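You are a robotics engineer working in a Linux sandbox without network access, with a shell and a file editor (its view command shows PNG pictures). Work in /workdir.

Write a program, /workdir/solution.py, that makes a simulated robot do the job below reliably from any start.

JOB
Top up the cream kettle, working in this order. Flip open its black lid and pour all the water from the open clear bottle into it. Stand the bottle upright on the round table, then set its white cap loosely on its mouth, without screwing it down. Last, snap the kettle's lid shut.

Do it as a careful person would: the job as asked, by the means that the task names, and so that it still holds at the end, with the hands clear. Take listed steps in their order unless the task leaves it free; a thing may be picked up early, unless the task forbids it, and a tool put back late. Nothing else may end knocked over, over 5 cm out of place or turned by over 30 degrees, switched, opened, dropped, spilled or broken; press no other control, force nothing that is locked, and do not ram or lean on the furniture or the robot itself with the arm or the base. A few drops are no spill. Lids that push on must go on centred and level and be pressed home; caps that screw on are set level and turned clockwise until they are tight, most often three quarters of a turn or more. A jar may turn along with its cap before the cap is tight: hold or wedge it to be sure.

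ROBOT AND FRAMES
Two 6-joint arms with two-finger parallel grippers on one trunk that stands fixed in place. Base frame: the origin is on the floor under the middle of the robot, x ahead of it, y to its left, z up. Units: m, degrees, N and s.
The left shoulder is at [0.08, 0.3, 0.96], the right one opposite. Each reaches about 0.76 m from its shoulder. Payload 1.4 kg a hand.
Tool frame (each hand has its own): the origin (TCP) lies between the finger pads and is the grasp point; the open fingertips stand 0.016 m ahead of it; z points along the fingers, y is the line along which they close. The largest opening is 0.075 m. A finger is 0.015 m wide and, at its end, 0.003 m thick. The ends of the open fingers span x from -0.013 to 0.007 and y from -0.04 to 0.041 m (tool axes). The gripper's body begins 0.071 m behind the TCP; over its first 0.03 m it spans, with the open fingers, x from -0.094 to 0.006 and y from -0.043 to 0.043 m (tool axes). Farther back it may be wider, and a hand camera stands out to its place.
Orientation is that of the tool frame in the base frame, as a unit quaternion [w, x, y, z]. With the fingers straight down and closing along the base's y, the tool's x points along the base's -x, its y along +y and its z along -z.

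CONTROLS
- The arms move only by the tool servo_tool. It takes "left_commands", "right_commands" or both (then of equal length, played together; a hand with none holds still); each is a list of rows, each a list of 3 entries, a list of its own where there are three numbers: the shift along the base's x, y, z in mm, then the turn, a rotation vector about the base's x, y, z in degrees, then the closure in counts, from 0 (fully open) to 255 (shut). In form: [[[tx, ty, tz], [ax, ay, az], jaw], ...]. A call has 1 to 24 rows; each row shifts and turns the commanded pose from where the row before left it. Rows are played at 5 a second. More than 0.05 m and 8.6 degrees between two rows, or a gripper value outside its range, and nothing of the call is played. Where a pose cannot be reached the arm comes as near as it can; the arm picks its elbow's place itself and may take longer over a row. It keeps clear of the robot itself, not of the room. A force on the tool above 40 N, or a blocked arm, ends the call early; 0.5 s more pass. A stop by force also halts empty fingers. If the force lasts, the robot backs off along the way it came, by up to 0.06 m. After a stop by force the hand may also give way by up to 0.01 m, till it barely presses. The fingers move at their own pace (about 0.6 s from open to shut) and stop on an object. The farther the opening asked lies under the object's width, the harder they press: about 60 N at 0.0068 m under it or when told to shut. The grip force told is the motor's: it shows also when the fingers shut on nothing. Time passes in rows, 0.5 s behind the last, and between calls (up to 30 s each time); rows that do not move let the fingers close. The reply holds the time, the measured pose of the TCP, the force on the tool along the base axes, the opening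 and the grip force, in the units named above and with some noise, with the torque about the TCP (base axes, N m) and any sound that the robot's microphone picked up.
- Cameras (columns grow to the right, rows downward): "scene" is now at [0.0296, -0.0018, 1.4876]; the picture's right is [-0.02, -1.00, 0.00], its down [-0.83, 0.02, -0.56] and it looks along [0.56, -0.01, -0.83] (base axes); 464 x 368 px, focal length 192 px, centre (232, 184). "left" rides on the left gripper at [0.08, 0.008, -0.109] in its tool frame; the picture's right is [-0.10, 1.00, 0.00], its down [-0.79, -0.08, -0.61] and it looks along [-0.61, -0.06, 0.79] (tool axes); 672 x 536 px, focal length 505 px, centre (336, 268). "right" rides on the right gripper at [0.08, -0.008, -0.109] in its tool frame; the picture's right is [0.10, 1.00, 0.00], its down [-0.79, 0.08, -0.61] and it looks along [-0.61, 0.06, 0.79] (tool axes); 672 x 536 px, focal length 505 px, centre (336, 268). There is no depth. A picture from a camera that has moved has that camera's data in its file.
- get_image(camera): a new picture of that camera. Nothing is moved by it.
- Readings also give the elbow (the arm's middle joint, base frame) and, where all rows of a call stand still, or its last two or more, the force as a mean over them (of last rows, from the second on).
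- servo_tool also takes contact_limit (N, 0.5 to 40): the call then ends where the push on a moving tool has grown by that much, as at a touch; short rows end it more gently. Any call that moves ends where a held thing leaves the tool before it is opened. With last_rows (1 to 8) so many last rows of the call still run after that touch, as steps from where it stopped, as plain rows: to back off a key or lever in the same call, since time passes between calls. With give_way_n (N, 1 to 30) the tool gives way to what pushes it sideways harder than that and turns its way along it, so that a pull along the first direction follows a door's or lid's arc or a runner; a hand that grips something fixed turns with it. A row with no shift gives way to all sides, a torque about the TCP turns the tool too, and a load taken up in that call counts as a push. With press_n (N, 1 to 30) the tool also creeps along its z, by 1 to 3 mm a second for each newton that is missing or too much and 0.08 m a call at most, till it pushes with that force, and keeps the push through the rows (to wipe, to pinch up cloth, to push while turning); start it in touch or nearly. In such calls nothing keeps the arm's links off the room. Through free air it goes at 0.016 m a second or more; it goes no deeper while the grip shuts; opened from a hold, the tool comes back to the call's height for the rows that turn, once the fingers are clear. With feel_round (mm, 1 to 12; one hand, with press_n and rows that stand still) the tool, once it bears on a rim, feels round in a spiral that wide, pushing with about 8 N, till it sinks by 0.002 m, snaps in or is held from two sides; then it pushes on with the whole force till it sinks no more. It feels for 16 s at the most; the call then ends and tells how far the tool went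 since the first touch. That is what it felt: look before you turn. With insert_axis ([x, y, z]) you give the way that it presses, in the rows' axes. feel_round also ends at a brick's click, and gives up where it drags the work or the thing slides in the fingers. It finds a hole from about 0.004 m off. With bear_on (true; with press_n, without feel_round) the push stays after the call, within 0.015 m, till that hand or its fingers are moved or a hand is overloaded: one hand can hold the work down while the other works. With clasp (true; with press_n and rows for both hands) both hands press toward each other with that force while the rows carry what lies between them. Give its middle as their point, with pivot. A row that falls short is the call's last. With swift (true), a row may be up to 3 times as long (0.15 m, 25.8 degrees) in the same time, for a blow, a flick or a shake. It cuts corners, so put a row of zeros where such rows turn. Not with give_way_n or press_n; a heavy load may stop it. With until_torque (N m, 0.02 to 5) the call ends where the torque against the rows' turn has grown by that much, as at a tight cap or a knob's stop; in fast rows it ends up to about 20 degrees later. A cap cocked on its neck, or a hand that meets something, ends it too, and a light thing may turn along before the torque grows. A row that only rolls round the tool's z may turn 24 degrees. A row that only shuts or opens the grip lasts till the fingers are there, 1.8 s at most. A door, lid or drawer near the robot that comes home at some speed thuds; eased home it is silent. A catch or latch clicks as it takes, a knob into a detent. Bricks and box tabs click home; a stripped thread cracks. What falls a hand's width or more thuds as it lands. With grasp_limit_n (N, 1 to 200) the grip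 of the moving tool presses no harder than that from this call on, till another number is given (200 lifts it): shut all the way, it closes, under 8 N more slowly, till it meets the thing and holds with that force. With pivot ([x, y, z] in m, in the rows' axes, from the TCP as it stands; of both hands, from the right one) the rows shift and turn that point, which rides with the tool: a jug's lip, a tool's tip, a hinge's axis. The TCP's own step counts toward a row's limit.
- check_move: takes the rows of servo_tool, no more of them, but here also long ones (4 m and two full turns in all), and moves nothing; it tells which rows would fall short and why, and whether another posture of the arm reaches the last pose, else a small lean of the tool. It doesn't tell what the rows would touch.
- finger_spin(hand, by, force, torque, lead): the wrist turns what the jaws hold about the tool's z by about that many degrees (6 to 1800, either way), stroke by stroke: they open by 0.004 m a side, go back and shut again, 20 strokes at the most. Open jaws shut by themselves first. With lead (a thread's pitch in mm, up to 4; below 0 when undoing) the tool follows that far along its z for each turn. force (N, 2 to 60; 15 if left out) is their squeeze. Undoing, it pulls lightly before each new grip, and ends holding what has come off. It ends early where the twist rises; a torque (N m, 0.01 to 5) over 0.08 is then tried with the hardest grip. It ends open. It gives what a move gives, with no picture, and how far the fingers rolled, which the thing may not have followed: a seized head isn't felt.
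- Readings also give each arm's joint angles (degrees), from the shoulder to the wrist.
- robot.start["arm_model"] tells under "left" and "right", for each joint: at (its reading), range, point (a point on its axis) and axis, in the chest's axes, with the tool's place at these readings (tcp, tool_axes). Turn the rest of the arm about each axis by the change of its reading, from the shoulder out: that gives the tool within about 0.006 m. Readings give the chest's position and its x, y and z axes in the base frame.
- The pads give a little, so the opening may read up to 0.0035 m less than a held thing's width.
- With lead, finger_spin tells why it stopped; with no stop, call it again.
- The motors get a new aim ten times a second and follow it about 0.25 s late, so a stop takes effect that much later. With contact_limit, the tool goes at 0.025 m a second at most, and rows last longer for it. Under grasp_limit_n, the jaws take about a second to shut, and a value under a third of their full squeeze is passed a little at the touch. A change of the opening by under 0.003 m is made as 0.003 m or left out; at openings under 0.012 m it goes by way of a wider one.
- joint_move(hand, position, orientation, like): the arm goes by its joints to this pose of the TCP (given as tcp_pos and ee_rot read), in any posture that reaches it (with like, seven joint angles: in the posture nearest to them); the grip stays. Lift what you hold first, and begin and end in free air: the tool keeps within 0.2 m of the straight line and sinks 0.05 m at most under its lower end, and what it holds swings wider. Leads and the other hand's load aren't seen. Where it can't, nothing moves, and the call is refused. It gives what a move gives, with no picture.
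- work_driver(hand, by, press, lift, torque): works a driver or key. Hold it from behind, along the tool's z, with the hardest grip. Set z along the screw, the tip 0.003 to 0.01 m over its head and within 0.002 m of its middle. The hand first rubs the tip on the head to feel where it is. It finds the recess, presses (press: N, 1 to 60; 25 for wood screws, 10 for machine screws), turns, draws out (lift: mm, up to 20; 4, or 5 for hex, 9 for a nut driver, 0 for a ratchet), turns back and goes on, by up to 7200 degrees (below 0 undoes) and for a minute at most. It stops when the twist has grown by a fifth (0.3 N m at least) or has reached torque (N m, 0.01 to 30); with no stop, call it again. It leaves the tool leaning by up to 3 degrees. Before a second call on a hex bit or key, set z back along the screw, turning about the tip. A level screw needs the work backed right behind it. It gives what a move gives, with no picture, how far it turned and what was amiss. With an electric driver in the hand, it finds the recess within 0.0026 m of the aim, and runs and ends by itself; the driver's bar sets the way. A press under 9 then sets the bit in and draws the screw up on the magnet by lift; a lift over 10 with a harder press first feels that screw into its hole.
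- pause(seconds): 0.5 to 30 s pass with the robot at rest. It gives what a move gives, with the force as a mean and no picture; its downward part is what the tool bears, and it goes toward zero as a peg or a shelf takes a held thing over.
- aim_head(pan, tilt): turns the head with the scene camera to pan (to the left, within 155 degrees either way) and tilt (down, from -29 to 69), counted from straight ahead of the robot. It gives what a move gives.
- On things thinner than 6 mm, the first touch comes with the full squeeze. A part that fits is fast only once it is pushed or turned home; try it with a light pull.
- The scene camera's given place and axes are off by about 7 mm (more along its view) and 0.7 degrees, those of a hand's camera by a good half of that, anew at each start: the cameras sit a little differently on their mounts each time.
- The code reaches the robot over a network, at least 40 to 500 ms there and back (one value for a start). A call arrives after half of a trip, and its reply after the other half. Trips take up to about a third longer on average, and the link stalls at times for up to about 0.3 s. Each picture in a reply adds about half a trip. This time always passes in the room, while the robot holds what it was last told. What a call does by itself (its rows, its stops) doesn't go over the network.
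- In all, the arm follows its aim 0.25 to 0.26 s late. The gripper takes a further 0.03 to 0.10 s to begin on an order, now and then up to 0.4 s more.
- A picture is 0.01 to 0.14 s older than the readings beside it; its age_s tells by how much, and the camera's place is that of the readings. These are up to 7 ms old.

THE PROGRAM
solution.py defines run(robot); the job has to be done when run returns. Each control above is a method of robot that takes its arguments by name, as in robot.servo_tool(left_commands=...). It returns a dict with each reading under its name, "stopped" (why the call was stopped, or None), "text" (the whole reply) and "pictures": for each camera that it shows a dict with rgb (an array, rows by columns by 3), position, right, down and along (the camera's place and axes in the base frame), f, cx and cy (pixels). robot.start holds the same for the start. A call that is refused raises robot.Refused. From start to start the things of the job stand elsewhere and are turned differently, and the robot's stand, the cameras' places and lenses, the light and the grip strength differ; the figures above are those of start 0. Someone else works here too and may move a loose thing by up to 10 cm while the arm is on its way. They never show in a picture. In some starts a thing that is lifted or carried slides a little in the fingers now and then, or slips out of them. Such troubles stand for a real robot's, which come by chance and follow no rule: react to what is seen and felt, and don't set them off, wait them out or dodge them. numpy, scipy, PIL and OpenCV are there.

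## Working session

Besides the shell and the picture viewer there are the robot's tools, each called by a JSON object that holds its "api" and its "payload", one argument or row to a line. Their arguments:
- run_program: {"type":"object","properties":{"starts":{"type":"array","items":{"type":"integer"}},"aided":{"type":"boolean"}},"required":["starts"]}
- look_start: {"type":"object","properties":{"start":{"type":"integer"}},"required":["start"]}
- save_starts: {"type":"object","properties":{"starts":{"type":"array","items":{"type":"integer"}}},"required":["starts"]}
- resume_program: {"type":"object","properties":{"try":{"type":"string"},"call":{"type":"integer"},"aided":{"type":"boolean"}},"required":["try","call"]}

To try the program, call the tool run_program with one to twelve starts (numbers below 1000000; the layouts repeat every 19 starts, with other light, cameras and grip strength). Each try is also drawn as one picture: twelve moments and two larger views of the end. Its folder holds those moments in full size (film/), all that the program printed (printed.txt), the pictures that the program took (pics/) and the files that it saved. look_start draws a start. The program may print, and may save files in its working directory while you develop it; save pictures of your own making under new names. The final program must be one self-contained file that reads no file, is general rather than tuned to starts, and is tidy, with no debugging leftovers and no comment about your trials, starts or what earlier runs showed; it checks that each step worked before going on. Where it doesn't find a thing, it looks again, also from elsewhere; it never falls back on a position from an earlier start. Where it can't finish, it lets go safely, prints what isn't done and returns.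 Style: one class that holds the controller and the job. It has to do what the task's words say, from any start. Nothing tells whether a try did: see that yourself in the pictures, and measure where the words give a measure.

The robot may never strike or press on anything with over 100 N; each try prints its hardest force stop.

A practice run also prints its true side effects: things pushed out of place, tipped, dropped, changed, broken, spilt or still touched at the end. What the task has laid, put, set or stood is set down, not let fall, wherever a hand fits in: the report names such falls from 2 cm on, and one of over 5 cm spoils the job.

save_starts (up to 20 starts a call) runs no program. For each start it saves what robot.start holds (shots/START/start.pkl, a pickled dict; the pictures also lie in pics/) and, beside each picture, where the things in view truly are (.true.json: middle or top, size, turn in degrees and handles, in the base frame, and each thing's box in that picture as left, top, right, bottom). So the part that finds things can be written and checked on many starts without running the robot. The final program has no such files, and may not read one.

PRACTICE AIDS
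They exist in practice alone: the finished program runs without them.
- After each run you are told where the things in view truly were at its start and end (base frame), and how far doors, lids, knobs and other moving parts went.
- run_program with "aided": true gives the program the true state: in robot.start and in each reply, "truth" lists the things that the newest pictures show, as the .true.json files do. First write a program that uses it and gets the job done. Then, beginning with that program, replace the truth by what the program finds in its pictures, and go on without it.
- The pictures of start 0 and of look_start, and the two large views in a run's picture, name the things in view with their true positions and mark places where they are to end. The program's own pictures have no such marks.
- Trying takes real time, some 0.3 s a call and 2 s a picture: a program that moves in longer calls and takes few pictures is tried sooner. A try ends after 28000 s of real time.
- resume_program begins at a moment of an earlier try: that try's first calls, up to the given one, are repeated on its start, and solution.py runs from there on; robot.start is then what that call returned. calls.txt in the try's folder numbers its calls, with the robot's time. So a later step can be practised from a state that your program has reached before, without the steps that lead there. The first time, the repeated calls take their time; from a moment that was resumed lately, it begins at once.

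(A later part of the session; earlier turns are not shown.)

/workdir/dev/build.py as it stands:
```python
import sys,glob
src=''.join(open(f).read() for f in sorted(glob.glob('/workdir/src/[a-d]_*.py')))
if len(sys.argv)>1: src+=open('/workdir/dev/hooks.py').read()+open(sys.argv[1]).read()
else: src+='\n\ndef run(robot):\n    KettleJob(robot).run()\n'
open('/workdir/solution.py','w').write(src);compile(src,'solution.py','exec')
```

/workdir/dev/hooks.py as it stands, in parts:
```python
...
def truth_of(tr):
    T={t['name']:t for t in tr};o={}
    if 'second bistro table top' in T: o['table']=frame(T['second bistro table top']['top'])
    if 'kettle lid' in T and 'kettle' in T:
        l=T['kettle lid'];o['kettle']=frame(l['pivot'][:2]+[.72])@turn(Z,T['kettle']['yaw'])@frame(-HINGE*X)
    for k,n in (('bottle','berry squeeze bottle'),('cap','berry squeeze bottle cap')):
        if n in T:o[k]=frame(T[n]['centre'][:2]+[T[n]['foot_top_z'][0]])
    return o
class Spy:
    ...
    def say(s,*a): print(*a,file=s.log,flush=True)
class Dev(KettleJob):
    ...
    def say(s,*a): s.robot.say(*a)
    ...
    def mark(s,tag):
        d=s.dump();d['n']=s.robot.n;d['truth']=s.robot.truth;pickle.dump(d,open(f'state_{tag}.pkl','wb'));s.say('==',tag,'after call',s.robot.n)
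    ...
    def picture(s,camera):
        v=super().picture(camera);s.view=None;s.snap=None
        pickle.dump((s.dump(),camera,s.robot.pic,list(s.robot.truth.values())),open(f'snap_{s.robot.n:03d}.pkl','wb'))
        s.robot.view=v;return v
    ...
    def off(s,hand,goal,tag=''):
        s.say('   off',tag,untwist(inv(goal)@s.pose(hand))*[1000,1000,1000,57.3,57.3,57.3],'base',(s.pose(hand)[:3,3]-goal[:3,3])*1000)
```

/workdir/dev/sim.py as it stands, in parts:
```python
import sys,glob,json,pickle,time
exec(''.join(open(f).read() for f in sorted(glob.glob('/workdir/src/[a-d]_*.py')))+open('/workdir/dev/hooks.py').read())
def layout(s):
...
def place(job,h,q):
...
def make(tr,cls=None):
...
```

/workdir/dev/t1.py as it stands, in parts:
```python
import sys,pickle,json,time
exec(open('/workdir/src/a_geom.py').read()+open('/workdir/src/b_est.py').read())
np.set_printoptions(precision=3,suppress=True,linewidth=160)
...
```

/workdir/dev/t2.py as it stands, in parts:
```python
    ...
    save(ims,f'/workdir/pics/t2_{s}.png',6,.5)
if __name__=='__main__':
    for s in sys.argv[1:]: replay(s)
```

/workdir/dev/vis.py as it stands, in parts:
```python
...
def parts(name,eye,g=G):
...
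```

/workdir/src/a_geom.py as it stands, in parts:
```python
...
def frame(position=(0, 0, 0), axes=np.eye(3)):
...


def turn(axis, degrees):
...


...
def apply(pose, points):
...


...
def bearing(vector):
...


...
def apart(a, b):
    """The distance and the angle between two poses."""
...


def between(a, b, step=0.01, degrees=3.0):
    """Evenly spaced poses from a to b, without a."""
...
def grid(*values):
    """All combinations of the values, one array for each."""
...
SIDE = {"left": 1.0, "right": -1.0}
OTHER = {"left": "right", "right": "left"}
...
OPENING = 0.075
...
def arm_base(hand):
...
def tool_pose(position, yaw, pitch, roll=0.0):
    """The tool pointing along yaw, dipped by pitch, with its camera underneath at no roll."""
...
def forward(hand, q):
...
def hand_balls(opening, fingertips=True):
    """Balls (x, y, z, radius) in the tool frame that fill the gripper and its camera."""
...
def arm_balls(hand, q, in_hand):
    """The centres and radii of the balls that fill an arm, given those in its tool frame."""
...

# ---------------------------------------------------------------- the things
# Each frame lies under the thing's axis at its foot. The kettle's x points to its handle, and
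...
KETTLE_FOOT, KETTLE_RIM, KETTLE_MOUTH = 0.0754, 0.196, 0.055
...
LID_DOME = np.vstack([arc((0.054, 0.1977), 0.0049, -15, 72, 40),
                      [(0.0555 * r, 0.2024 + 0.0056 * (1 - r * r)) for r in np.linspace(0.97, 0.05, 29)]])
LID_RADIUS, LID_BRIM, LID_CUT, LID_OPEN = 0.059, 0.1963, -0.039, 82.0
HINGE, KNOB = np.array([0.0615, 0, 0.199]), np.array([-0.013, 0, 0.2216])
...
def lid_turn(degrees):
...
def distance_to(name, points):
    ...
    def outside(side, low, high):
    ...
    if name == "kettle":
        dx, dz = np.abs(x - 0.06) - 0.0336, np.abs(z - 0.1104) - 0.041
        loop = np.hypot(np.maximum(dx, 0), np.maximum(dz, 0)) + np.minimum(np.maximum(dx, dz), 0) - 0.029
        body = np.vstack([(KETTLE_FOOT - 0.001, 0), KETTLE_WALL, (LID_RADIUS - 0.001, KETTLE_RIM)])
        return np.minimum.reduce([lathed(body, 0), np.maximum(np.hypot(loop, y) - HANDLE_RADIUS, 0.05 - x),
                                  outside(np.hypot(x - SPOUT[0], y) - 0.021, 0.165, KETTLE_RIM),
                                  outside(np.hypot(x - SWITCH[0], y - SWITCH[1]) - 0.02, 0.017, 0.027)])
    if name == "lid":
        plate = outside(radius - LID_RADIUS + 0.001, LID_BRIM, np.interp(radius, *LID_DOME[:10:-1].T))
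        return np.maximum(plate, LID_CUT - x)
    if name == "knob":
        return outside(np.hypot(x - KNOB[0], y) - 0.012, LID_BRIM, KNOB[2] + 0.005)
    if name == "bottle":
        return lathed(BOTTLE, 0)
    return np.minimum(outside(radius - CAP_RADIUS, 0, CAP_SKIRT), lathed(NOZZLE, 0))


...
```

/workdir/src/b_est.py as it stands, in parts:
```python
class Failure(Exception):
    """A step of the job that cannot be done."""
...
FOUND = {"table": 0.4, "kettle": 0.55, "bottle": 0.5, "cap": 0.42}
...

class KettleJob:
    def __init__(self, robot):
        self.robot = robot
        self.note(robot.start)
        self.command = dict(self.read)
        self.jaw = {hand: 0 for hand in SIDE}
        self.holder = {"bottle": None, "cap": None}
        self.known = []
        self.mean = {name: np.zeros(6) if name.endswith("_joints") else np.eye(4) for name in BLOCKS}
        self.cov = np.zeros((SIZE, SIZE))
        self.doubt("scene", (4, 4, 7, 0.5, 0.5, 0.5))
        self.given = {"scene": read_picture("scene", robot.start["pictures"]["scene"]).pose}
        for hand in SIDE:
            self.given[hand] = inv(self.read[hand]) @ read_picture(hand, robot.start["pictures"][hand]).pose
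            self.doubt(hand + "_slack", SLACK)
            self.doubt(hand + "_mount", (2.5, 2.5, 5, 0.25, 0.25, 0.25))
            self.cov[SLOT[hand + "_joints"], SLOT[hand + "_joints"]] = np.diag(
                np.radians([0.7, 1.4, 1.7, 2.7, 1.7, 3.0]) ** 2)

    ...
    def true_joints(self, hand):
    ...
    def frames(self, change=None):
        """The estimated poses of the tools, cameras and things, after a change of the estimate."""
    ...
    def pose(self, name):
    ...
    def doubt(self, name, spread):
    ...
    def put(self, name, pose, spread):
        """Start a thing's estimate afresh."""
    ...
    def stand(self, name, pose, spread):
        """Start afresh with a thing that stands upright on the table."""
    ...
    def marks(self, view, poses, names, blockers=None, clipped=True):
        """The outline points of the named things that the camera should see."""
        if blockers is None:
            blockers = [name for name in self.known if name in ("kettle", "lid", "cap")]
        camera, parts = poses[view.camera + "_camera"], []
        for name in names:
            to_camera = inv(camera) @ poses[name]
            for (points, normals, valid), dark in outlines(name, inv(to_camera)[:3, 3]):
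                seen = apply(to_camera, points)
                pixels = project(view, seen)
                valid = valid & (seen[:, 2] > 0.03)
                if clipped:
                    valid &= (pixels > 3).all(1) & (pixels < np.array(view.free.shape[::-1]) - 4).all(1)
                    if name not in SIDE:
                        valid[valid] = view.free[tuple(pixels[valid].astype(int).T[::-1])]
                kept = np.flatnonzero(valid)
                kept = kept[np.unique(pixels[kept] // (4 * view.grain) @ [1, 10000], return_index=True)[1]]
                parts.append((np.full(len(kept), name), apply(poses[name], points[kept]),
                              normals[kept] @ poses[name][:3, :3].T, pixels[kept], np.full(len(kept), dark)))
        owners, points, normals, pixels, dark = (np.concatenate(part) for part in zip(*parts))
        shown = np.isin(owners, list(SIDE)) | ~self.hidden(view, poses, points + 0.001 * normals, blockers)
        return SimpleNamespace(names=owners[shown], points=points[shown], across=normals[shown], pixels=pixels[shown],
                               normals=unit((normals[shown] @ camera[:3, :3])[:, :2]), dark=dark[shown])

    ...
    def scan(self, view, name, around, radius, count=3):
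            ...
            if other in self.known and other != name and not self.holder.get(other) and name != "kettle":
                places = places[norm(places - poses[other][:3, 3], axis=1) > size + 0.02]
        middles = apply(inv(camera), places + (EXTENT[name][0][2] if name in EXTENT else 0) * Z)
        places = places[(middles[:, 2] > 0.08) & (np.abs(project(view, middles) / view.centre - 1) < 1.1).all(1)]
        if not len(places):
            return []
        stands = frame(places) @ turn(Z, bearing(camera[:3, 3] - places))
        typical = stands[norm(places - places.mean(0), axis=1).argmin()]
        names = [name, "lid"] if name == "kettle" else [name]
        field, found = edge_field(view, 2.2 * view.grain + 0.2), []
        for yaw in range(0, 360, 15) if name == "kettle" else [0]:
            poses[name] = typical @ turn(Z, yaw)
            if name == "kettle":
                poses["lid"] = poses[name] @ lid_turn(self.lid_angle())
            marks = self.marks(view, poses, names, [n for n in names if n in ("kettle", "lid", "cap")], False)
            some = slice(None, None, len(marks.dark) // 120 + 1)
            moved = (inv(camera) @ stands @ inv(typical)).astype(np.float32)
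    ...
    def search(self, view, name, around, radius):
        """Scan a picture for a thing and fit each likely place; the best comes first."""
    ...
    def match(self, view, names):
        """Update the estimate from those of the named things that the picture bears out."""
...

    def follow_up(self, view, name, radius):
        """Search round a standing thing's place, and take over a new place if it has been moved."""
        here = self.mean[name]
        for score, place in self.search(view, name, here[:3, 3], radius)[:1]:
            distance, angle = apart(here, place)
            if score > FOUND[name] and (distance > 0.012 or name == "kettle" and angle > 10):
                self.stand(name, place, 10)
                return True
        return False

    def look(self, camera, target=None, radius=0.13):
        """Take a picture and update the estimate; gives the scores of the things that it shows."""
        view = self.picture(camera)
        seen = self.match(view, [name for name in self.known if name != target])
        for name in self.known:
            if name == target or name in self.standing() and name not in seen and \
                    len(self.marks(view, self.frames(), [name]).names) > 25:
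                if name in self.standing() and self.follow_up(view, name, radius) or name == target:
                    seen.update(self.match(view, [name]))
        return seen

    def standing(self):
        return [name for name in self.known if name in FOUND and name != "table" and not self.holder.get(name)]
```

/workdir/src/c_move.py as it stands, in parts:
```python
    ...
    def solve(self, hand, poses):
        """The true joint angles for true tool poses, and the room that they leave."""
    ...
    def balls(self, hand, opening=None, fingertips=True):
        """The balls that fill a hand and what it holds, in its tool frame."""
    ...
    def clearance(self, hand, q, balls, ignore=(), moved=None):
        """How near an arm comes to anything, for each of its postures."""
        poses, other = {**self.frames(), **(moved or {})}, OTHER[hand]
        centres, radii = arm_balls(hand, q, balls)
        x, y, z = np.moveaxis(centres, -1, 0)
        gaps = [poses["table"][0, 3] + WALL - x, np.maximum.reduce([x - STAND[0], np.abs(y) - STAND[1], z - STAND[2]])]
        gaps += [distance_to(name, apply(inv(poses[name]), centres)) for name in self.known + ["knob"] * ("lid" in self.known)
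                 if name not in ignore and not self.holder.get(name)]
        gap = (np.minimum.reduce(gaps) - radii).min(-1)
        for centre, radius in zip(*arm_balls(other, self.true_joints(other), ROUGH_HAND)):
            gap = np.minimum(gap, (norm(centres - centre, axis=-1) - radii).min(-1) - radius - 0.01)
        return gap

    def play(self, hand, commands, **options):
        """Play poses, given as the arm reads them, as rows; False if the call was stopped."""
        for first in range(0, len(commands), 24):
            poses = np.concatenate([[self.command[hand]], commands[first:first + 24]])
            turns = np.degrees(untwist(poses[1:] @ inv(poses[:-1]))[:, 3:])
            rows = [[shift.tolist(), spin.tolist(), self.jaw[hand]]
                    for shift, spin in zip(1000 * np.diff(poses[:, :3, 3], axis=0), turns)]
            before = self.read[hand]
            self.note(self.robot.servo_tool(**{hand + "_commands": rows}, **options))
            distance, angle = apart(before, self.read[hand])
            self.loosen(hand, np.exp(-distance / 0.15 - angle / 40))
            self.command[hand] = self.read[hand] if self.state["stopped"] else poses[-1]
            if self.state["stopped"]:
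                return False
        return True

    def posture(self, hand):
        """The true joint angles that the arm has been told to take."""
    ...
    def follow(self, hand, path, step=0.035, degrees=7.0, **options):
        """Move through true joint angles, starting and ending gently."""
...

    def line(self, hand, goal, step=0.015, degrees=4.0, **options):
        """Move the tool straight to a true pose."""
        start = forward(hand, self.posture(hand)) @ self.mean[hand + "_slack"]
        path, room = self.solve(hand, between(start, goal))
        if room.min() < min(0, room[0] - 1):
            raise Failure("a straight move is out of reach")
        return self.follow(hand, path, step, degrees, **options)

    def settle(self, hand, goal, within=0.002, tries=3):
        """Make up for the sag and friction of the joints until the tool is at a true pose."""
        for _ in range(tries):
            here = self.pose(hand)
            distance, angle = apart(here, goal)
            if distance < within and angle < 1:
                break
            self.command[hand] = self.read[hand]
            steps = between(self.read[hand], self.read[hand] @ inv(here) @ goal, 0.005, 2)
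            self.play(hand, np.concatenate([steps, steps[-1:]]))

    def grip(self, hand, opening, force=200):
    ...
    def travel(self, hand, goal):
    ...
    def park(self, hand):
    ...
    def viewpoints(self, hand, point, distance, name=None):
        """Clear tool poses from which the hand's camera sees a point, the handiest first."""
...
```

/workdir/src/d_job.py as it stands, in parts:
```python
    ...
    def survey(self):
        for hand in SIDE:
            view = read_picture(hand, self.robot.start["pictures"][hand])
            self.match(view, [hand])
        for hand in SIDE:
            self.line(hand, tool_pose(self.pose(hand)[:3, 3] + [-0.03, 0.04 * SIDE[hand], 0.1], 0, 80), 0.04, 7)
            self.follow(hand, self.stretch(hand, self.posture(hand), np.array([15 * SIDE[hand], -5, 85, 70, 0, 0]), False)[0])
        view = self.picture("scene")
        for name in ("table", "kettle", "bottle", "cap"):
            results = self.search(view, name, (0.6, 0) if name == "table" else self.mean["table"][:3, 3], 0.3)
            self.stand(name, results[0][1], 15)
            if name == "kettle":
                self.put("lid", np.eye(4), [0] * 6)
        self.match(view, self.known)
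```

View /workdir/pics/m.png

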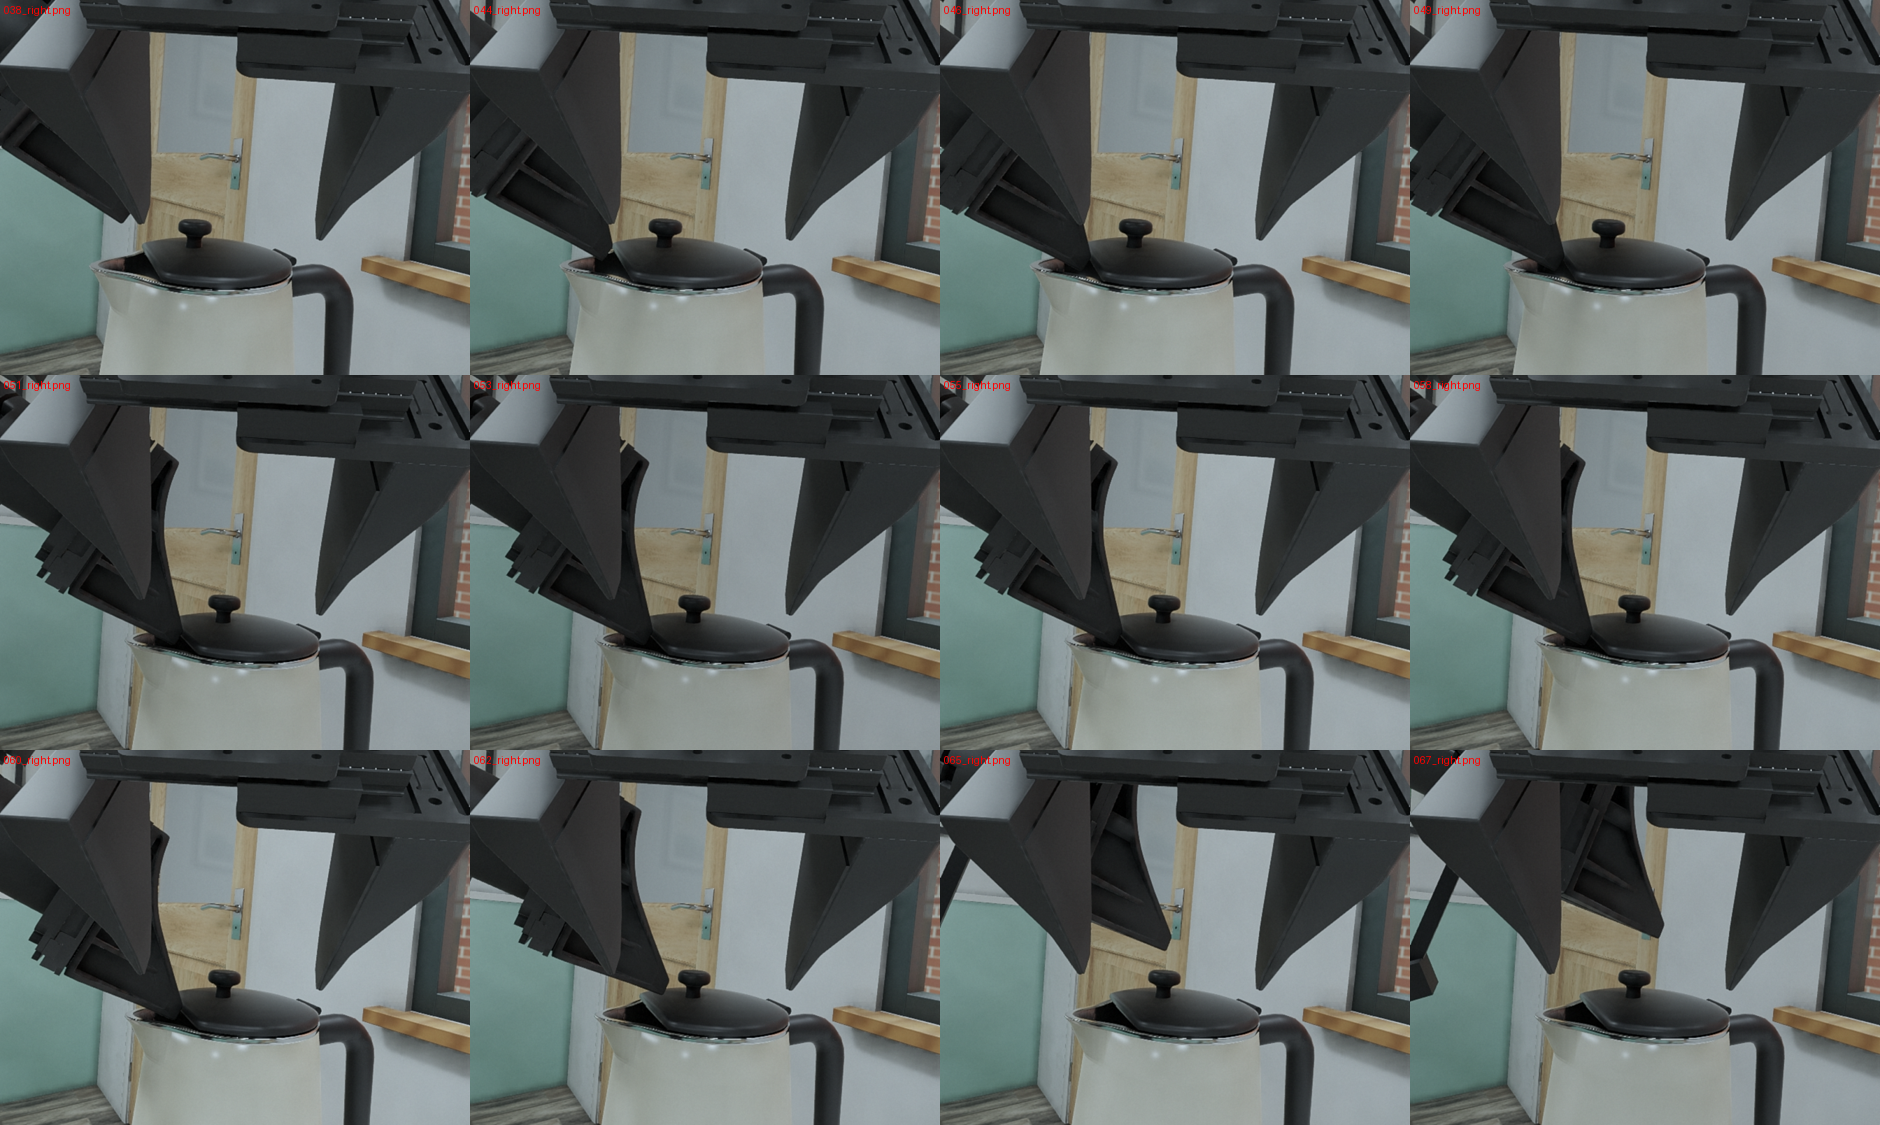

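```bash
cd /workdir && python3 - <<'EOF'
s=open('src/a_geom.py').read()
s=s.replace("plate = outside(radius - LID_RADIUS + 0.001, LID_BRIM, np.interp(radius, *LID_DOME[:10:-1].T))\n        return np.maximum(plate, LID_CUT - x)",
"plate = outside(radius - LID_RADIUS + 0.001, LID_BRIM, np.interp(radius, *LID_DOME[:10:-1].T))\n        plug = outside(radius - KETTLE_MOUTH + 0.003, LID_PLUG, LID_BRIM + 0.002)\n        return np.maximum(np.minimum(plate, plug), LID_CUT - x)")
s=s.replace("LID_RADIUS, LID_BRIM, LID_CUT, LID_OPEN = 0.059, 0.1963,","LID_RADIUS, LID_BRIM, LID_PLUG, LID_CUT, LID_OPEN = 0.059, 0.1963, 0.189,")
import re
s=re.sub(r"ROUGH_HAND = .*\n","",s)
s=s.replace('''# ---------------------------------------------------------------- the things''','''def gaps_between(balls, others):
    """How near each of a stack of sets of balls comes to another set."""
    (centres, radii), gap = balls, np.full(balls[0].shape[:-2], 0.08)
    low, high = centres.reshape(-1, 3).min(0), centres.reshape(-1, 3).max(0)
    for centre, radius in zip(*others):
        if norm(centre - np.clip(centre, low, high)) < radius + 0.12:
            gap = np.minimum(gap, (norm(centres - centre, axis=-1) - radii).min(-1) - radius)
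    return gap


# ---------------------------------------------------------------- the things''')
open('src/a_geom.py','w').write(s)
s=open('src/c_move.py').read()
a=s.index("        gap = (np.minimum.reduce(gaps) - radii).min(-1)");b=s.index("    def play(")
s=s[:a]+'''        return np.minimum((np.minimum.reduce(gaps) - radii).min(-1), gaps_between(
            (centres, radii), arm_balls(other, self.true_joints(other), self.balls(other))) - 0.008)

'''+s[b:]
open('src/c_move.py','w').write(s)
EOF
cat > dev/p2.py <<'EOF'
from sim import *
def knob_plans(job,h,last,pivots):
    K=job.pose('kettle');knob=apply(K,KNOB)
    yaw,pitch,pivot=grid(np.arange(-72,73,6),np.arange(8,60,6),pivots)
    A=np.linspace(0,last,int(last/12)+2);L=K@lid_turn(A);e=pitch[:,None]+pivot[:,None]*A/last
    G=tool_pose(knob,(bearing(knob-arm_base(h))+yaw)[:,None],e)@frame((0.001,0,-0.007))
    P=(L@inv(K))[None]@G
    back=frame(L[-1][:3,2]*0.015)@P[:,-1]@frame((0,0,-.06))
    P=np.concatenate([(G[:,0]@frame((0,0,-.06)))[:,None],P,back[:,None]],1);L=np.concatenate([L[:1],L,L[-1:]])
    q,room=job.solve(h,P);room=room.min(1);ok=np.flatnonzero((room>3)&(e.min(1)>7)&(e.max(1)<100))
    if not len(ok): return []
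    B=hand_balls(.05);gap=job.clearance(h,q[ok],B[B[:,2]<-.03],('knob',),{'lid':L}).min(1)
    sc=np.minimum(room[ok]/15,1)+np.minimum(gap/.012,1)*2-pitch[ok]/200-np.abs(pivot[ok])/60-np.abs(yaw[ok])/500
    return [SimpleNamespace(sc=sc[i],h=h,yaw=yaw[ok[i]],pitch=pitch[ok[i]],pivot=pivot[ok[i]],room=room[ok[i]],gap=gap[i],q=q[ok[i]]) for i in np.argsort(-sc)]
def show(p): return f'{p.h} sc {p.sc:.2f} yaw {p.yaw:.0f} pitch {p.pitch:.0f} piv {p.pivot:.0f} room {p.room:.0f} gap {p.gap*1000:.0f}'
def two(job):
    K=job.pose('kettle');best=None
    for th in (32,42):
      for h in SIDE:
        As=[a for a in knob_plans(job,h,th,(0,-10,-20)) if a.sc>2.2]
        if not As: continue
        As=[max([a for a in As if a.yaw==y],key=lambda a:a.sc) for y in sorted(set(a.yaw for a in As))]
        o=OTHER[h]
        yaw,pitch,roll,side=grid(np.arange(-60,61,10),(5,15,25),(-90,-45,0,45,90),(-.025,0,.025))
        A=np.array([th,th,55,70,88,82.]);L=K@lid_turn(A)
        pts=np.stack([np.stack([0*side-.015,side,0*side+z],1) for z in (.174,.174,.18,.184,.186,.18)],1)
        tips=np.einsum('aij,naj->nai',L[:,:3,:3],pts)+L[:,:3,3]
        P=tool_pose(tips,(bearing(K[:3,3]-arm_base(o))+yaw)[:,None],pitch[:,None],roll[:,None])@frame(np.array([.08,.016,.016,.016,.016,.08])[:,None]*-Z)
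        q,room=job.solve(o,P);room=room.min(1);ok=np.flatnonzero(room>3)
        if not len(ok): continue
        B=hand_balls(0);gap=job.clearance(o,q[ok],B,('knob','lid')).min(1)
        lid=job.clearance(o,q[ok],B,(),{'lid':L,'knob':L})
        body=job.clearance(o,q[ok],B[B[:,2]<-.03],(),{'lid':L,'knob':L}).min(1)
        sc=np.minimum(room[ok]/15,1)+np.minimum(np.minimum(gap,body)/.012,1)*2+np.minimum(lid[:,:2].min(1)/.004,1)-np.abs(side[ok])*8
        top=np.argsort(-sc)[:80];balls=arm_balls(o,q[ok[top],:2],B)
        for a in As:
            g=np.minimum(*[gaps_between(balls,arm_balls(h,qq,hand_balls(.045))).min(1) for qq in a.q[-2:]])
            t=sc[top]+a.sc+np.minimum(g/.025,1)*2;i=t.argmax();k=ok[top[i]]
            if best is None or t[i]>best[0]: best=(t[i],f'th {th} A: {show(a)} | B yaw {yaw[k]:.0f} pitch {pitch[k]:.0f} roll {roll[k]:.0f} side {side[k]} room {room[k]:.0f} gap {gap[top[i]]*1000:.0f} body {body[top[i]]*1000:.0f} lid {(lid[top[i]]*1000).round()} AB {g[i]*1000:.0f}')
    return best
def report(tag,tr):
    job=make(tr);t=time.time();one=sorted(sum((knob_plans(job,h,90,(0,-10,-20,15,30,45,60))[:1] for h in SIDE),[]),key=lambda p:-p.sc)
    if one and one[0].sc>2.0 and tag=='r': return
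    print(tag,tr['kettle'][:2,3],round(bearing(tr['kettle'][:2,0])),show(one[0]) if one else None)
    if not one or one[0].sc<2.6: print('      ',two(job),'%.1fs'%(time.time()-t))
if __name__=='__main__':
    for s in range(19): report(s,layout(s))
    rng=np.random.default_rng(0)
    for i in range(150): report('r',{'table':frame((.6,0,.72)),'kettle':frame((rng.uniform(.44,.72),rng.uniform(-.05,.24),.72))@turn(Z,rng.uniform(-180,180))})
EOF
cd dev && python3 p2.py 2>&1 | cut -c1-220
```

```text
0 [0.53  0.156] -14 None
       (np.float64(8.96), 'th 32 A: right sc 2.96 yaw 0 pitch 8 piv 0 room 43 gap 16 | B yaw -40 pitch 5 roll 45 side 0.0 room 22 gap 13 body 12 lid [31.  9.  6.  2.  0. 52.] AB 35') 3.0s
1 [0.552 0.067] 74 left sc 2.94 yaw 12 pitch 8 piv 0 room 20 gap 15
2 [0.506 0.125] 93 left sc 2.89 yaw 36 pitch 8 piv 0 room 15 gap 16
3 [0.677 0.08 ] 101 left sc 2.90 yaw 30 pitch 8 piv 0 room 19 gap 15
4 [0.477 0.116] -118 left sc 2.94 yaw -12 pitch 8 piv 0 room 18 gap 15
5 [0.55  0.129] 73 left sc 2.95 yaw 6 pitch 8 piv 0 room 24 gap 15
6 [0.492 0.013] 27 left sc 2.96 yaw 0 pitch 8 piv 0 room 28 gap 16
7 [0.491 0.056] 16 left sc 2.38 yaw -36 pitch 8 piv 0 room 7 gap 16
       (np.float64(8.96), 'th 32 A: left sc 2.96 yaw 0 pitch 8 piv 0 room 22 gap 17 | B yaw -20 pitch 15 roll 45 side 0.0 room 39 gap 17 body 15 lid [34.  5.  5.  2.  2. 66.] AB 27') 3.4s
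8 [0.684 0.157] -92 left sc 2.96 yaw 0 pitch 8 piv 0 room 34 gap 16
9 [0.482 0.11 ] 50 left sc 2.96 yaw 0 pitch 8 piv 0 room 16 gap 16
10 [0.571 0.158] 67 left sc 2.96 yaw 0 pitch 8 piv 0 room 32 gap 15
11 [0.612 0.053] -66 right sc 2.94 yaw -12 pitch 8 piv 0 room 28 gap 15
12 [0.599 0.182] -34 None
       (np.float64(8.96), 'th 32 A: right sc 2.96 yaw 0 pitch 8 piv 0 room 22 gap 16 | B yaw -30 pitch 15 roll 45 side 0.0 room 43 gap 17 body 14 lid [34.  5.  5.  2.  2. 66.] AB 27') 2.1s
13 [0.651 0.028] 16 None
       (np.float64(8.96), 'th 32 A: left sc 2.96 yaw 0 pitch 8 piv 0 room 30 gap 17 | B yaw 30 pitch 5 roll -45 side 0.0 room 39 gap 13 body 12 lid [31.  9.  6.  2.  0. 52.] AB 34') 0.5s
14 [0.542 0.117] 139 right sc 2.89 yaw 6 pitch 20 piv 0 room 25 gap 12
15 [0.641 0.084] -79 right sc 2.90 yaw -30 pitch 8 piv 0 room 26 gap 15
16 [0.546 0.205] 5 None
       (np.float64(8.96), 'th 42 A: left sc 2.96 yaw 0 pitch 8 piv 0 room 21 gap 21 | B yaw 10 pitch 5 roll -90 side 0.0 room 27 gap 17 body 17 lid [39. 10.  5.  1.  0. 45.] AB 28') 1.7s
17 [0.553 0.087] -86 left sc 2.96 yaw 0 pitch 8 piv 0 room 32 gap 16
18 [0.529 0.138] 102 left sc 2.88 yaw 42 pitch 8 piv 0 room 15 gap 16
r [0.61  0.162] 16 None
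       (np.float64(8.96), 'th 42 A: left sc 2.96 yaw 0 pitch 8 piv 0 room 34 gap 18 | B yaw 0 pitch 5 roll 90 side 0.0 room 25 gap 16 body 16 lid [37. 11.  5.  2.  1. 63.] AB 37') 1.1s
r [0.702 0.187] -179 left sc 1.86 yaw -6 pitch 26 piv 60 room 19 gap 17
       None 0.1s
r [0.489 0.2  ] 15 None
       (np.float64(8.93), 'th 42 A: left sc 2.93 yaw 0 pitch 14 piv 0 room 16 gap 21 | B yaw -20 pitch 15 roll 45 side 0.0 room 59 gap 31 body 15 lid [44.  4.  4.  2.  1. 64.] AB 31') 2.4s
r [0.715 0.149] 54 None
       None 0.1s
r [0.689 0.016] 44 None
       (np.float64(8.96), 'th 42 A: left sc 2.96 yaw 0 pitch 8 piv 0 room 26 gap 16 | B yaw -10 pitch 5 roll 45 side 0.0 room 35 gap 22 body 19 lid [37. 11.  6.  3.  1. 62.] AB 27') 0.8s
r [0.563 0.227] 0 None
       (np.float64(8.96), 'th 42 A: left sc 2.96 yaw 0 pitch 8 piv 0 room 24 gap 21 | B yaw -10 pitch 5 roll 90 side 0.0 room 27 gap 19 body 12 lid [40. 10.  5.  1. -0. 56.] AB 30') 1.2s
r [0.7   0.231] -175 left sc 1.86 yaw -6 pitch 26 piv 60 room 18 gap 18
       None 0.1s
r [0.682 0.235] 165 left sc 1.86 yaw 6 pitch 26 piv 60 room 16 gap 14
       None 0.1s
r [0.521 0.12 ] 19 None
       (np.float64(8.96), 'th 32 A: left sc 2.96 yaw 0 pitch 8 piv 0 room 22 gap 17 | B yaw 20 pitch 5 roll -45 side 0.0 room 29 gap 13 body 12 lid [31.  9.  6.  2.  0. 52.] AB 34') 2.6s
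r [0.709 0.057] 19 None
       None 0.0s
r [0.551 0.214] 22 None
       (np.float64(8.96), 'th 42 A: left sc 2.96 yaw 0 pitch 8 piv 0 room 22 gap 18 | B yaw -10 pitch 5 roll 45 side 0.0 room 31 gap 16 body 16 lid [36.  8.  5.  3.  2. 68.] AB 37') 1.5s
r [0.602 0.006] 9 None
       (np.float64(8.96), 'th 32 A: left sc 2.96 yaw 0 pitch 8 piv 0 room 38 gap 17 | B yaw 20 pitch 5 roll -45 side 0.0 room 29 gap 13 body 13 lid [31.  9.  6.  2.  0. 54.] AB 31') 1.6s
r [0.714 0.121] -65 None
       (np.float64(6.395585138034246), 'th 32 A: left sc 2.91 yaw -6 pitch 8 piv 0 room 14 gap 17 | B yaw -30 pitch 5 roll 90 side -0.025 room 24 gap 13 body 13 lid [43.  4. -2. -6. -7. 46.] AB -4') 0.3s
r [0.666 0.092] 176 right sc 1.91 yaw 12 pitch 14 piv 60 room 16 gap 18
       (np.float64(5.147687989223028), 'th 32 A: left sc 2.86 yaw -48 pitch 8 piv 0 room 16 gap 15 | B yaw 50 pitch 5 roll -90 side 0.025 room 15 gap 13 body 3 lid [33. -4. -8. -8. -8. 33.] AB 35') 2.2s
r [0.718 0.177] -5 None
       None 0.0s
r [0.541 0.071] 15 None
       (np.float64(8.96), 'th 32 A: left sc 2.96 yaw 0 pitch 8 piv 0 room 31 gap 17 | B yaw 20 pitch 5 roll -45 side 0.0 room 27 gap 13 body 12 lid [31.  9.  6.  2.  0. 52.] AB 34') 2.7s
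r [0.676 0.073] 173 right sc 1.92 yaw 6 pitch 14 piv 60 room 15 gap 18
       (np.float64(5.424454783615969), 'th 32 A: left sc 2.86 yaw -48 pitch 8 piv 0 room 16 gap 15 | B yaw 50 pitch 5 roll -90 side 0.025 room 15 gap 13 body 3 lid [34. -3. -8. -7. -8. 34.] AB 35') 2.0s
r [0.651 0.077] 32 None
       (np.float64(8.96), 'th 32 A: left sc 2.96 yaw 0 pitch 8 piv 0 room 40 gap 17 | B yaw 10 pitch 5 roll 45 side 0.0 room 23 gap 12 body 12 lid [23.  5.  5.  3.  2. 66.] AB 32') 1.2s
r [0.493 0.2  ] 23 None
       (np.float64(8.93), 'th 32 A: left sc 2.93 yaw 0 pitch 14 piv 0 room 17 gap 21 | B yaw -20 pitch 15 roll 45 side 0.0 room 53 gap 17 body 15 lid [34.  4.  5.  2.  1. 66.] AB 27') 2.2s
r [0.704 0.008] 4 None
       None 0.0s
r [0.67 0.12] -8 None
       (np.float64(8.29823268699115), 'th 32 A: left sc 2.50 yaw 0 pitch 8 piv 0 room 8 gap 21 | B yaw -20 pitch 5 roll 45 side -0.025 room 23 gap 15 body 16 lid [38.  6.  5.  2.  1. 65.] AB 27') 0.2s
r [0.679 0.188] -39 None
       (np.float64(8.736), 'th 32 A: left sc 2.94 yaw -12 pitch 8 piv 0 room 23 gap 21 | B yaw -10 pitch 5 roll 90 side -0.025 room 16 gap 13 body 13 lid [43.  4. -2. -6. -7. 46.] AB 32') 0.2s
r [ 0.65  -0.025] -27 None
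       (np.float64(8.96), 'th 32 A: right sc 2.96 yaw 0 pitch 8 piv 0 room 42 gap 17 | B yaw -40 pitch 5 roll 45 side 0.0 room 31 gap 13 body 12 lid [31.  9.  6.  2.  0. 52.] AB 35') 1.2s
r [0.641 0.234] 27 None
       None 0.1s
r [0.689 0.133] -52 None
       (np.float64(8.010320138655452), 'th 32 A: left sc 2.21 yaw -18 pitch 8 piv 0 room 4 gap 20 | B yaw -20 pitch 5 roll 90 side -0.025 room 25 gap 13 body 13 lid [44.  4. -2. -6. -7. 47.] AB 26') 0.4s
r [0.488 0.117] 13 None
       (np.float64(8.96), 'th 32 A: left sc 2.96 yaw 0 pitch 8 piv 0 room 15 gap 17 | B yaw -20 pitch 5 roll 45 side 0.0 room 26 gap 13 body 13 lid [23.  5.  5.  3.  2. 69.] AB 32') 3.5s
r [0.589 0.194] -5 None
       (np.float64(8.948), 'th 42 A: left sc 2.95 yaw -6 pitch 8 piv 0 room 29 gap 21 | B yaw -20 pitch 5 roll 90 side 0.0 room 26 gap 18 body 18 lid [38. 11.  5.  2.  1. 61.] AB 26') 1.1s
```

```bash
cd /workdir && python3 - <<'EOF'
s=open('src/b_est.py').read()
a=s.index("    def follow_up(");b=s.index("    def standing(")
s=s[:a]+'''    def follow_up(self, view, name, radius):
        """Search round a standing thing's place, and start afresh if it has been moved."""
        here = self.mean[name]
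        results = self.search(view, name, here[:3, 3], radius)
        moved = [apart(here, place)[0] > 0.01 or name == "kettle" and apart(here, place)[1] > 8 for _, place in results]
        staying = max([score + 0.08 for (score, _), far in zip(results, moved) if not far], default=0)
        if results and moved[0] and results[0][0] > max(FOUND[name], staying):
            self.stand(name, results[0][1], 8)
            return True
        return False

    def look(self, camera, target=None, radius=0.13):
        """Take a picture and update the estimate; gives the scores of the things that it shows."""
        view = self.picture(camera)
        seen = self.match(view, [name for name in self.known if name not in parts(target)])
        for name in self.standing():
            if name != target and name not in seen and len(self.marks(view, self.frames(), [name]).names) > 25 \\
                    and camera != "scene" and self.follow_up(view, name, radius):
                seen.update(self.match(view, parts(name)))
        if target in self.standing():
            self.follow_up(view, target, radius)
        return {**seen, **self.match(view, parts(target))}

'''+s[b:]
s=s.replace('''names = [name, "lid"] if name == "kettle" else [name]''','''names = parts(name)''')
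s=s.replace("camera, parts = poses","camera, pieces = poses").replace("parts.append((np.full","pieces.append((np.full").replace("for part in zip(*parts))","for part in zip(*pieces))")
s=s.replace('''class KettleJob:''','''def parts(name):
    return [name, "lid"] if name == "kettle" else [name] if name else []


class KettleJob:''')
s=s.replace("np.radians([0.7, 1.4, 1.7, 2.7, 1.7, 3.0])","np.radians([0.9, 1.4, 1.7, 2.8, 2.2, 3.8])")
open('src/b_est.py','w').write(s)
s=open('src/c_move.py').read()
s=s.replace('''    def settle(self, hand, goal, within=0.002, tries=3):''','''    def sweep(self, hand, poses, step=0.01, degrees=4.0, **options):
        """Move the tool straight from one true pose to the next."""
        poses = [forward(hand, self.posture(hand)) @ self.mean[hand + "_slack"], *poses]
        path, room = self.solve(hand, np.concatenate([between(a, b) for a, b in zip(poses, poses[1:])]))
        if room.min() < min(0, room[0] - 1):
            raise Failure("a move is out of reach")
        return self.follow(hand, path, step, degrees, **options)

    def settle(self, hand, goal, within=0.002, tries=3):''')
a=s.index("    def line(");b=s.index("    def sweep(");s=s[:a]+s[b:]
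s+='''
    def inspect(self, hand, name, height, distance):
        """Look at a thing with a hand's camera, from other places if it doesn't show."""
        for attempt in range(3):
            places = self.viewpoints(hand, apply(self.pose(name), height * Z), distance * (1 + 0.25 * attempt), name)
            if len(places):
                self.travel(hand, places[min(8 * attempt, len(places) - 1)])
                if name in self.look(hand, name):
                    return
        raise Failure(f"the {name} is not to be seen")

    def approach(self, hand, name, grasp, steps):
        """Close in on a pose in a thing's frame, looking from each of the distances on the way."""
        planned = self.pose(name)
        for back in steps:
            goal = self.pose(name) @ grasp @ frame(-back * Z)
            if back == steps[0]:
                self.travel(hand, goal)
            else:
                self.sweep(hand, [goal], 0.012)
                self.settle(hand, goal, 0.003, 1)
            self.look(hand, name)
            distance, angle = apart(planned, self.pose(name))
            if distance > 0.015 or angle > 10:
                raise Failure(f"the {name} has been moved")
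        goal = self.pose(name) @ grasp
        if not self.sweep(hand, [goal], 0.008):
            raise Failure(f"the way to the {name} is blocked")
        self.settle(hand, goal)
'''
open('src/c_move.py','w').write(s)
s=open('src/d_job.py').read()
s=s.replace("self.line(hand, tool_pose(self.pose(hand)[:3, 3] + [-0.03, 0.04 * SIDE[hand], 0.1], 0, 80), 0.04, 7)","self.sweep(hand, [tool_pose(self.pose(hand)[:3, 3] + [-0.03, 0.04 * SIDE[hand], 0.1], 0, 80)], 0.04, 7)")
s+='''
    # ------------------------------------------------------------ the lid

    def ranked(self, hand, poses, base, merit, gap):
        """Plans (poses in a base frame, postures, merit) for those ways that the arm can go, the best first."""
        q, room = self.solve(hand, poses)
        usable = np.flatnonzero(room.min(1) > 3)
        if not len(usable):
            return []
        gaps = gap(q[usable])
        merit = merit[usable] + np.minimum(room[usable].min(1) / 15, 1) + 2 * np.minimum(gaps, 1)
        return [SimpleNamespace(hand=hand, poses=inv(base) @ poses[usable[i]], q=q[usable[i]], merit=merit[i], row=usable[i])
                for i in np.argsort(-merit) if gaps[i] > 0.3]

    def knob_plans(self, hand, last, pivots):
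        """Ways to pinch the knob and turn with the lid up to an angle."""
        kettle = self.pose("kettle")
        knob, share = apply(kettle, KNOB), np.linspace(0, 1, int(last / 12) + 2)
        yaw, pitch, pivot = grid(range(-72, 73, 6), range(8, 60, 6), pivots)
        lids = kettle @ lid_turn(last * share)
        pinches = tool_pose(knob, bearing(knob - arm_base(hand)) + yaw[:, None],
                            np.maximum(pitch[:, None] + pivot[:, None] * share, 6)) @ frame((0.001, 0, -0.007))
        poses = lids @ inv(kettle) @ pinches
        away = frame(0.015 * lids[-1, :3, 2]) @ poses[:, -1:] @ frame(-0.06 * Z)
        poses = np.concatenate([poses[:, :1] @ frame(-0.06 * Z), poses, away], 1)
        lids, balls = lids[[0, *range(len(share)), -1]], hand_balls(0.05)
        return self.ranked(
            hand, poses, kettle, -np.abs(pitch - 26) / 100 - np.abs(pivot) / 60 - np.abs(yaw) / 500,
            lambda q: self.clearance(hand, q, balls[balls[:, 2] < -0.03], ["knob"], {"lid": lids}).min(1) / 0.015)

    def push_plans(self, hand, angles, points, backs, clear):
        """Ways to keep the shut fingertips at points that ride with the lid; the first poses touch nothing."""
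        kettle, balls = self.pose("kettle"), hand_balls(0)
        yaw, pitch, roll, which = grid(range(-60, 61, 10), (5, 15, 25, 40), range(-90, 91, 45), range(len(points)))
        lids = kettle @ lid_turn(np.array(angles))
        tips = (lids @ frame(points[which.astype(int)]))[..., :3, 3]
        poses = tool_pose(tips, bearing(kettle[:3, 3] - arm_base(hand)) + yaw[:, None], pitch[:, None], roll[:, None])
        moved = {"lid": lids, "knob": lids}

        def gap(q):
            return np.minimum.reduce([self.clearance(hand, q, balls, ["lid", "knob"]).min(1) / 0.012,
                                      self.clearance(hand, q, balls[balls[:, 2] < -0.045], (), moved).min(1) / 0.012,
                                      self.clearance(hand, q, balls, (), moved)[:, :clear].min(1) / 0.007])

        return self.ranked(hand, poses @ frame(-(0.016 + np.array(backs))[:, None] * Z), kettle,
                           -np.abs(roll) / 900 - np.abs(yaw) / 500 - np.abs(points[which.astype(int), 0, 1]) * 5, gap)

    def plan_opening(self):
        """One hand turns the lid all the way if it can; else it lifts the lid for the other to push."""
        alone = [plan for hand in SIDE for plan in self.knob_plans(hand, LID_OPEN + 8, (0, 15, 30, 45, 60))[:1]]
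        options = [(plan.merit + 0.3, plan, None) for plan in alone]
        for hand, lift in product(SIDE, (35, 45)) if all(option[0] < 2.8 for option in options) else ():
            points = np.array([[(-0.015, y, LID_PLUG - under) for under in (0.015, 0.015, 0.009, 0.005, 0.003, 0.009)]
                               for y in (0, -0.02, 0.02)])
            pushes = self.push_plans(OTHER[hand], (lift, lift, 57, 70, LID_OPEN + 6, LID_OPEN), points,
                                     (0.06, 0, 0, 0, 0, 0.06), 2)[:100]
            for plan in self.knob_plans(hand, lift, (0,))[:30] if pushes else ():
                balls = arm_balls(OTHER[hand], np.array([push.q[:2] for push in pushes]), hand_balls(0))
                gaps = np.minimum(*[gaps_between(balls, arm_balls(hand, q, hand_balls(0.05))).min(1) for q in plan.q[-2:]])
                options += [(plan.merit + push.merit + 2 * min(gap / 0.03, 1) - 5, plan, push)
                            for push, gap in zip(pushes, gaps) if gap > 0.012]
        if not options:
            raise Failure("the lid is out of reach")
        return max(options, key=lambda option: option[0])[1:]

    def check_lid(self, hand, wanted):
        """Look whether the lid is open or shut, and keep the angle that fits the picture."""
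        self.put("lid", turn(Y, wanted), [0] * 6)
        self.doubt("kettle", (4, 4, 0, 0, 0, 2))
        self.known.remove("lid")
        try:
            self.known.append("lid")
            self.inspect(hand, "kettle", 0.19, 0.33)
        finally:
            pass

    def open_lid(self):
        plan, push = self.plan_opening()
        hand = plan.hand
        for user in (plan, push):
            if user:
                self.inspect(user.hand, "kettle", 0.12, 0.34)
                if user is plan and push:
                    self.park(hand)
        if push:
            self.park(push.hand)
        plan, push = self.plan_opening()
        self.approach(hand, "kettle", plan.poses[1], (0.07, 0.03))
        kettle = self.pose("kettle")
        if not 0.017 < self.grip(hand, 0, 20) < 0.028:
            raise Failure("the knob is not between the fingers")
        self.sweep(hand, kettle @ plan.poses[2:-1])
        self.put("lid", turn(Y, min(LID_OPEN, apart(plan.poses[1], plan.poses[-2])[1])), [0] * 6)
        if push:
            self.settle(hand, kettle @ plan.poses[-2], 0.003, 2)
            self.grip(push.hand, 0)
            self.travel(push.hand, kettle @ push.poses[0])
            self.settle(push.hand, kettle @ push.poses[0], 0.003, 1)
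            self.sweep(push.hand, kettle @ push.poses[1:2])
            self.settle(push.hand, kettle @ push.poses[1], 0.003, 1)
        self.grip(hand, 0.05)
        self.sweep(hand, kettle @ plan.poses[-1:], 0.015)
        if push:
            self.park(hand)
            self.sweep(push.hand, kettle @ push.poses[2:-1], 0.008)
            self.sweep(push.hand, kettle @ push.poses[-1:], 0.015)
        self.put("lid", turn(Y, LID_OPEN), [0] * 6)
        for user in (plan, push):
            if user:
                self.grip(user.hand, OPENING)
        return (push or plan).hand

    def shut_lid(self):
        top = LID_DOME[-1, 1]
        points = np.array([[(x, y, top + above) for above in (0.025, 0.004, 0.002, 0.004, 0.05)]
                           for x, y in ((-0.025, -0.025), (-0.025, 0.025), (-0.012, -0.04), (-0.012, 0.04))])
        plans = [plan for hand in SIDE
                 for plan in self.push_plans(hand, (LID_OPEN, LID_OPEN, 68, 52, 52), points, (0, 0, 0, 0, 0.03), 1)[:1]]
        if not plans:
            raise Failure("the open lid is out of reach")
        plan = max(plans, key=lambda plan: plan.merit)
        hand = plan.hand
        self.inspect(hand, "kettle", 0.17, 0.33)
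        kettle = self.pose("kettle")
        self.grip(hand, 0)
        self.travel(hand, kettle @ plan.poses[0])
        self.settle(hand, kettle @ plan.poses[0], 0.003, 1)
        self.sweep(hand, kettle @ plan.poses[1:], 0.008)
        self.put("lid", np.eye(4), [0] * 6)
        return hand
'''
open('src/d_job.py','w').write(s)
s=open('dev/hooks.py').read()
s+='''    def plan_opening(s):
        t=time.time();r=super().plan_opening();s.say('   plan',[(p.hand,round(p.merit,2),p.q[1].round(),p.q[-2].round()) for p in r if p],'%.1fs'%(time.time()-t));return r
    def settle(s,hand,goal,*a,**k):
        s.off(hand,goal,'before');super().settle(hand,goal,*a,**k);s.off(hand,goal,'after')
    def fix(s):
        tr=truth_of(s.robot.truth.values())
        for n in ('bottle','cap'):
            if n in tr and norm(s.mean[n][:3,3]-tr[n][:3,3])>.03: s.say('FIX',n);s.stand(n,tr[n],10)
'''
open('dev/hooks.py','w').write(s)
EOF
cat > dev/x4.py <<'EOF'

def run(robot):
    j=Dev(robot);j.survey();j.fix()
    h=j.open_lid();j.doubt('lid',[0,0,0,0,3,0]);j.inspect(h,'kettle',.19,.33);j.park(h);j.look('scene');j.mark('open')
    if j.robot.truth['kettle lid']['now']>60:
        h=j.shut_lid();j.grip(h,OPENING);j.inspect(h,'kettle',.19,.33)
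EOF
python3 dev/build.py dev/x4.py
cd dev; cat > p3.py <<'EOF'
from sim import *
top = LID_DOME[-1, 1]
points = np.array([[(x, y, top + above) for above in (0.025, 0.004, 0.002, 0.004, 0.05)] for x, y in ((-0.025, -0.025), (-0.025, 0.025), (-0.012, -0.04), (-0.012, 0.04))])
for s in range(19):
    tr=layout(s);job=make(tr);t=time.time();r=job.plan_opening();o=[(p.hand,round(p.merit,2)) for p in r if p];t1=time.time()
    job.put('lid',turn(Y,82),[0]*6)
    print(s,round(bearing(tr['kettle'][:2,0])),o,'%.1fs'%(t1-t),[(p.hand,round(p.merit,2)) for h in SIDE for p in job.push_plans(h,(82,82,68,52,52),points,(0,0,0,0,.03),1)[:1]],'%.1fs'%(time.time()-t1))
EOF
python3 p3.py | sed 's/np.float64//g'
```

```text
0 -14 [('left', (3.0)), ('right', (2.85))] 4.6s [('left', (2.78)), ('right', (2.88))] 0.8s
1 74 [('left', (2.98))] 0.1s [('left', (2.88)), ('right', (2.84))] 0.8s
2 93 [('left', (2.94))] 0.1s [('left', (2.88)), ('right', (2.86))] 1.0s
3 101 [('left', (2.94))] 0.0s [('left', (2.88)), ('right', (2.88))] 0.4s
4 -118 [('left', (2.99))] 0.1s [('left', (2.88)), ('right', (2.88))] 1.2s
5 73 [('left', (2.99))] 0.0s [('left', (2.88)), ('right', (2.76))] 0.7s
6 27 [('left', (2.87))] 0.0s [('left', (2.88)), ('right', (2.76))] 0.8s
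7 16 [('left', (3.0)), ('right', (3.0))] 5.3s [('left', (2.88)), ('right', (2.82))] 1.0s
8 -92 [('left', (2.99))] 0.0s [('left', (2.88)), ('right', (2.82))] 0.3s
9 50 [('left', (2.99))] 0.0s [('left', (2.88)), ('right', (2.61))] 1.0s
10 67 [('left', (3.0))] 0.0s [('left', (2.88)), ('right', (1.4))] 0.4s
11 -66 [('right', (3.0))] 0.0s [('left', (2.84)), ('right', (2.88))] 0.5s
12 -34 [('right', (2.82)), ('left', (2.95))] 2.2s [('left', (2.82)), ('right', (2.88))] 0.4s
13 16 [('left', (2.81)), ('right', (2.93))] 1.0s [('left', (2.84))] 0.2s
14 139 [('right', (3.0))] 0.2s [('left', (2.88)), ('right', (2.88))] 1.3s
15 -79 [('right', (2.82))] 0.0s [('left', (2.88)), ('right', (2.88))] 0.5s
16 5 [('left', (2.96)), ('right', (2.93))] 2.8s [('left', (2.84)), ('right', (2.73))] 0.4s
17 -86 [('right', (2.93))] 0.1s [('left', (2.88)), ('right', (2.88))] 0.8s
18 102 [('left', (2.92))] 0.1s [('left', (2.88)), ('right', (2.88))] 0.9s
```

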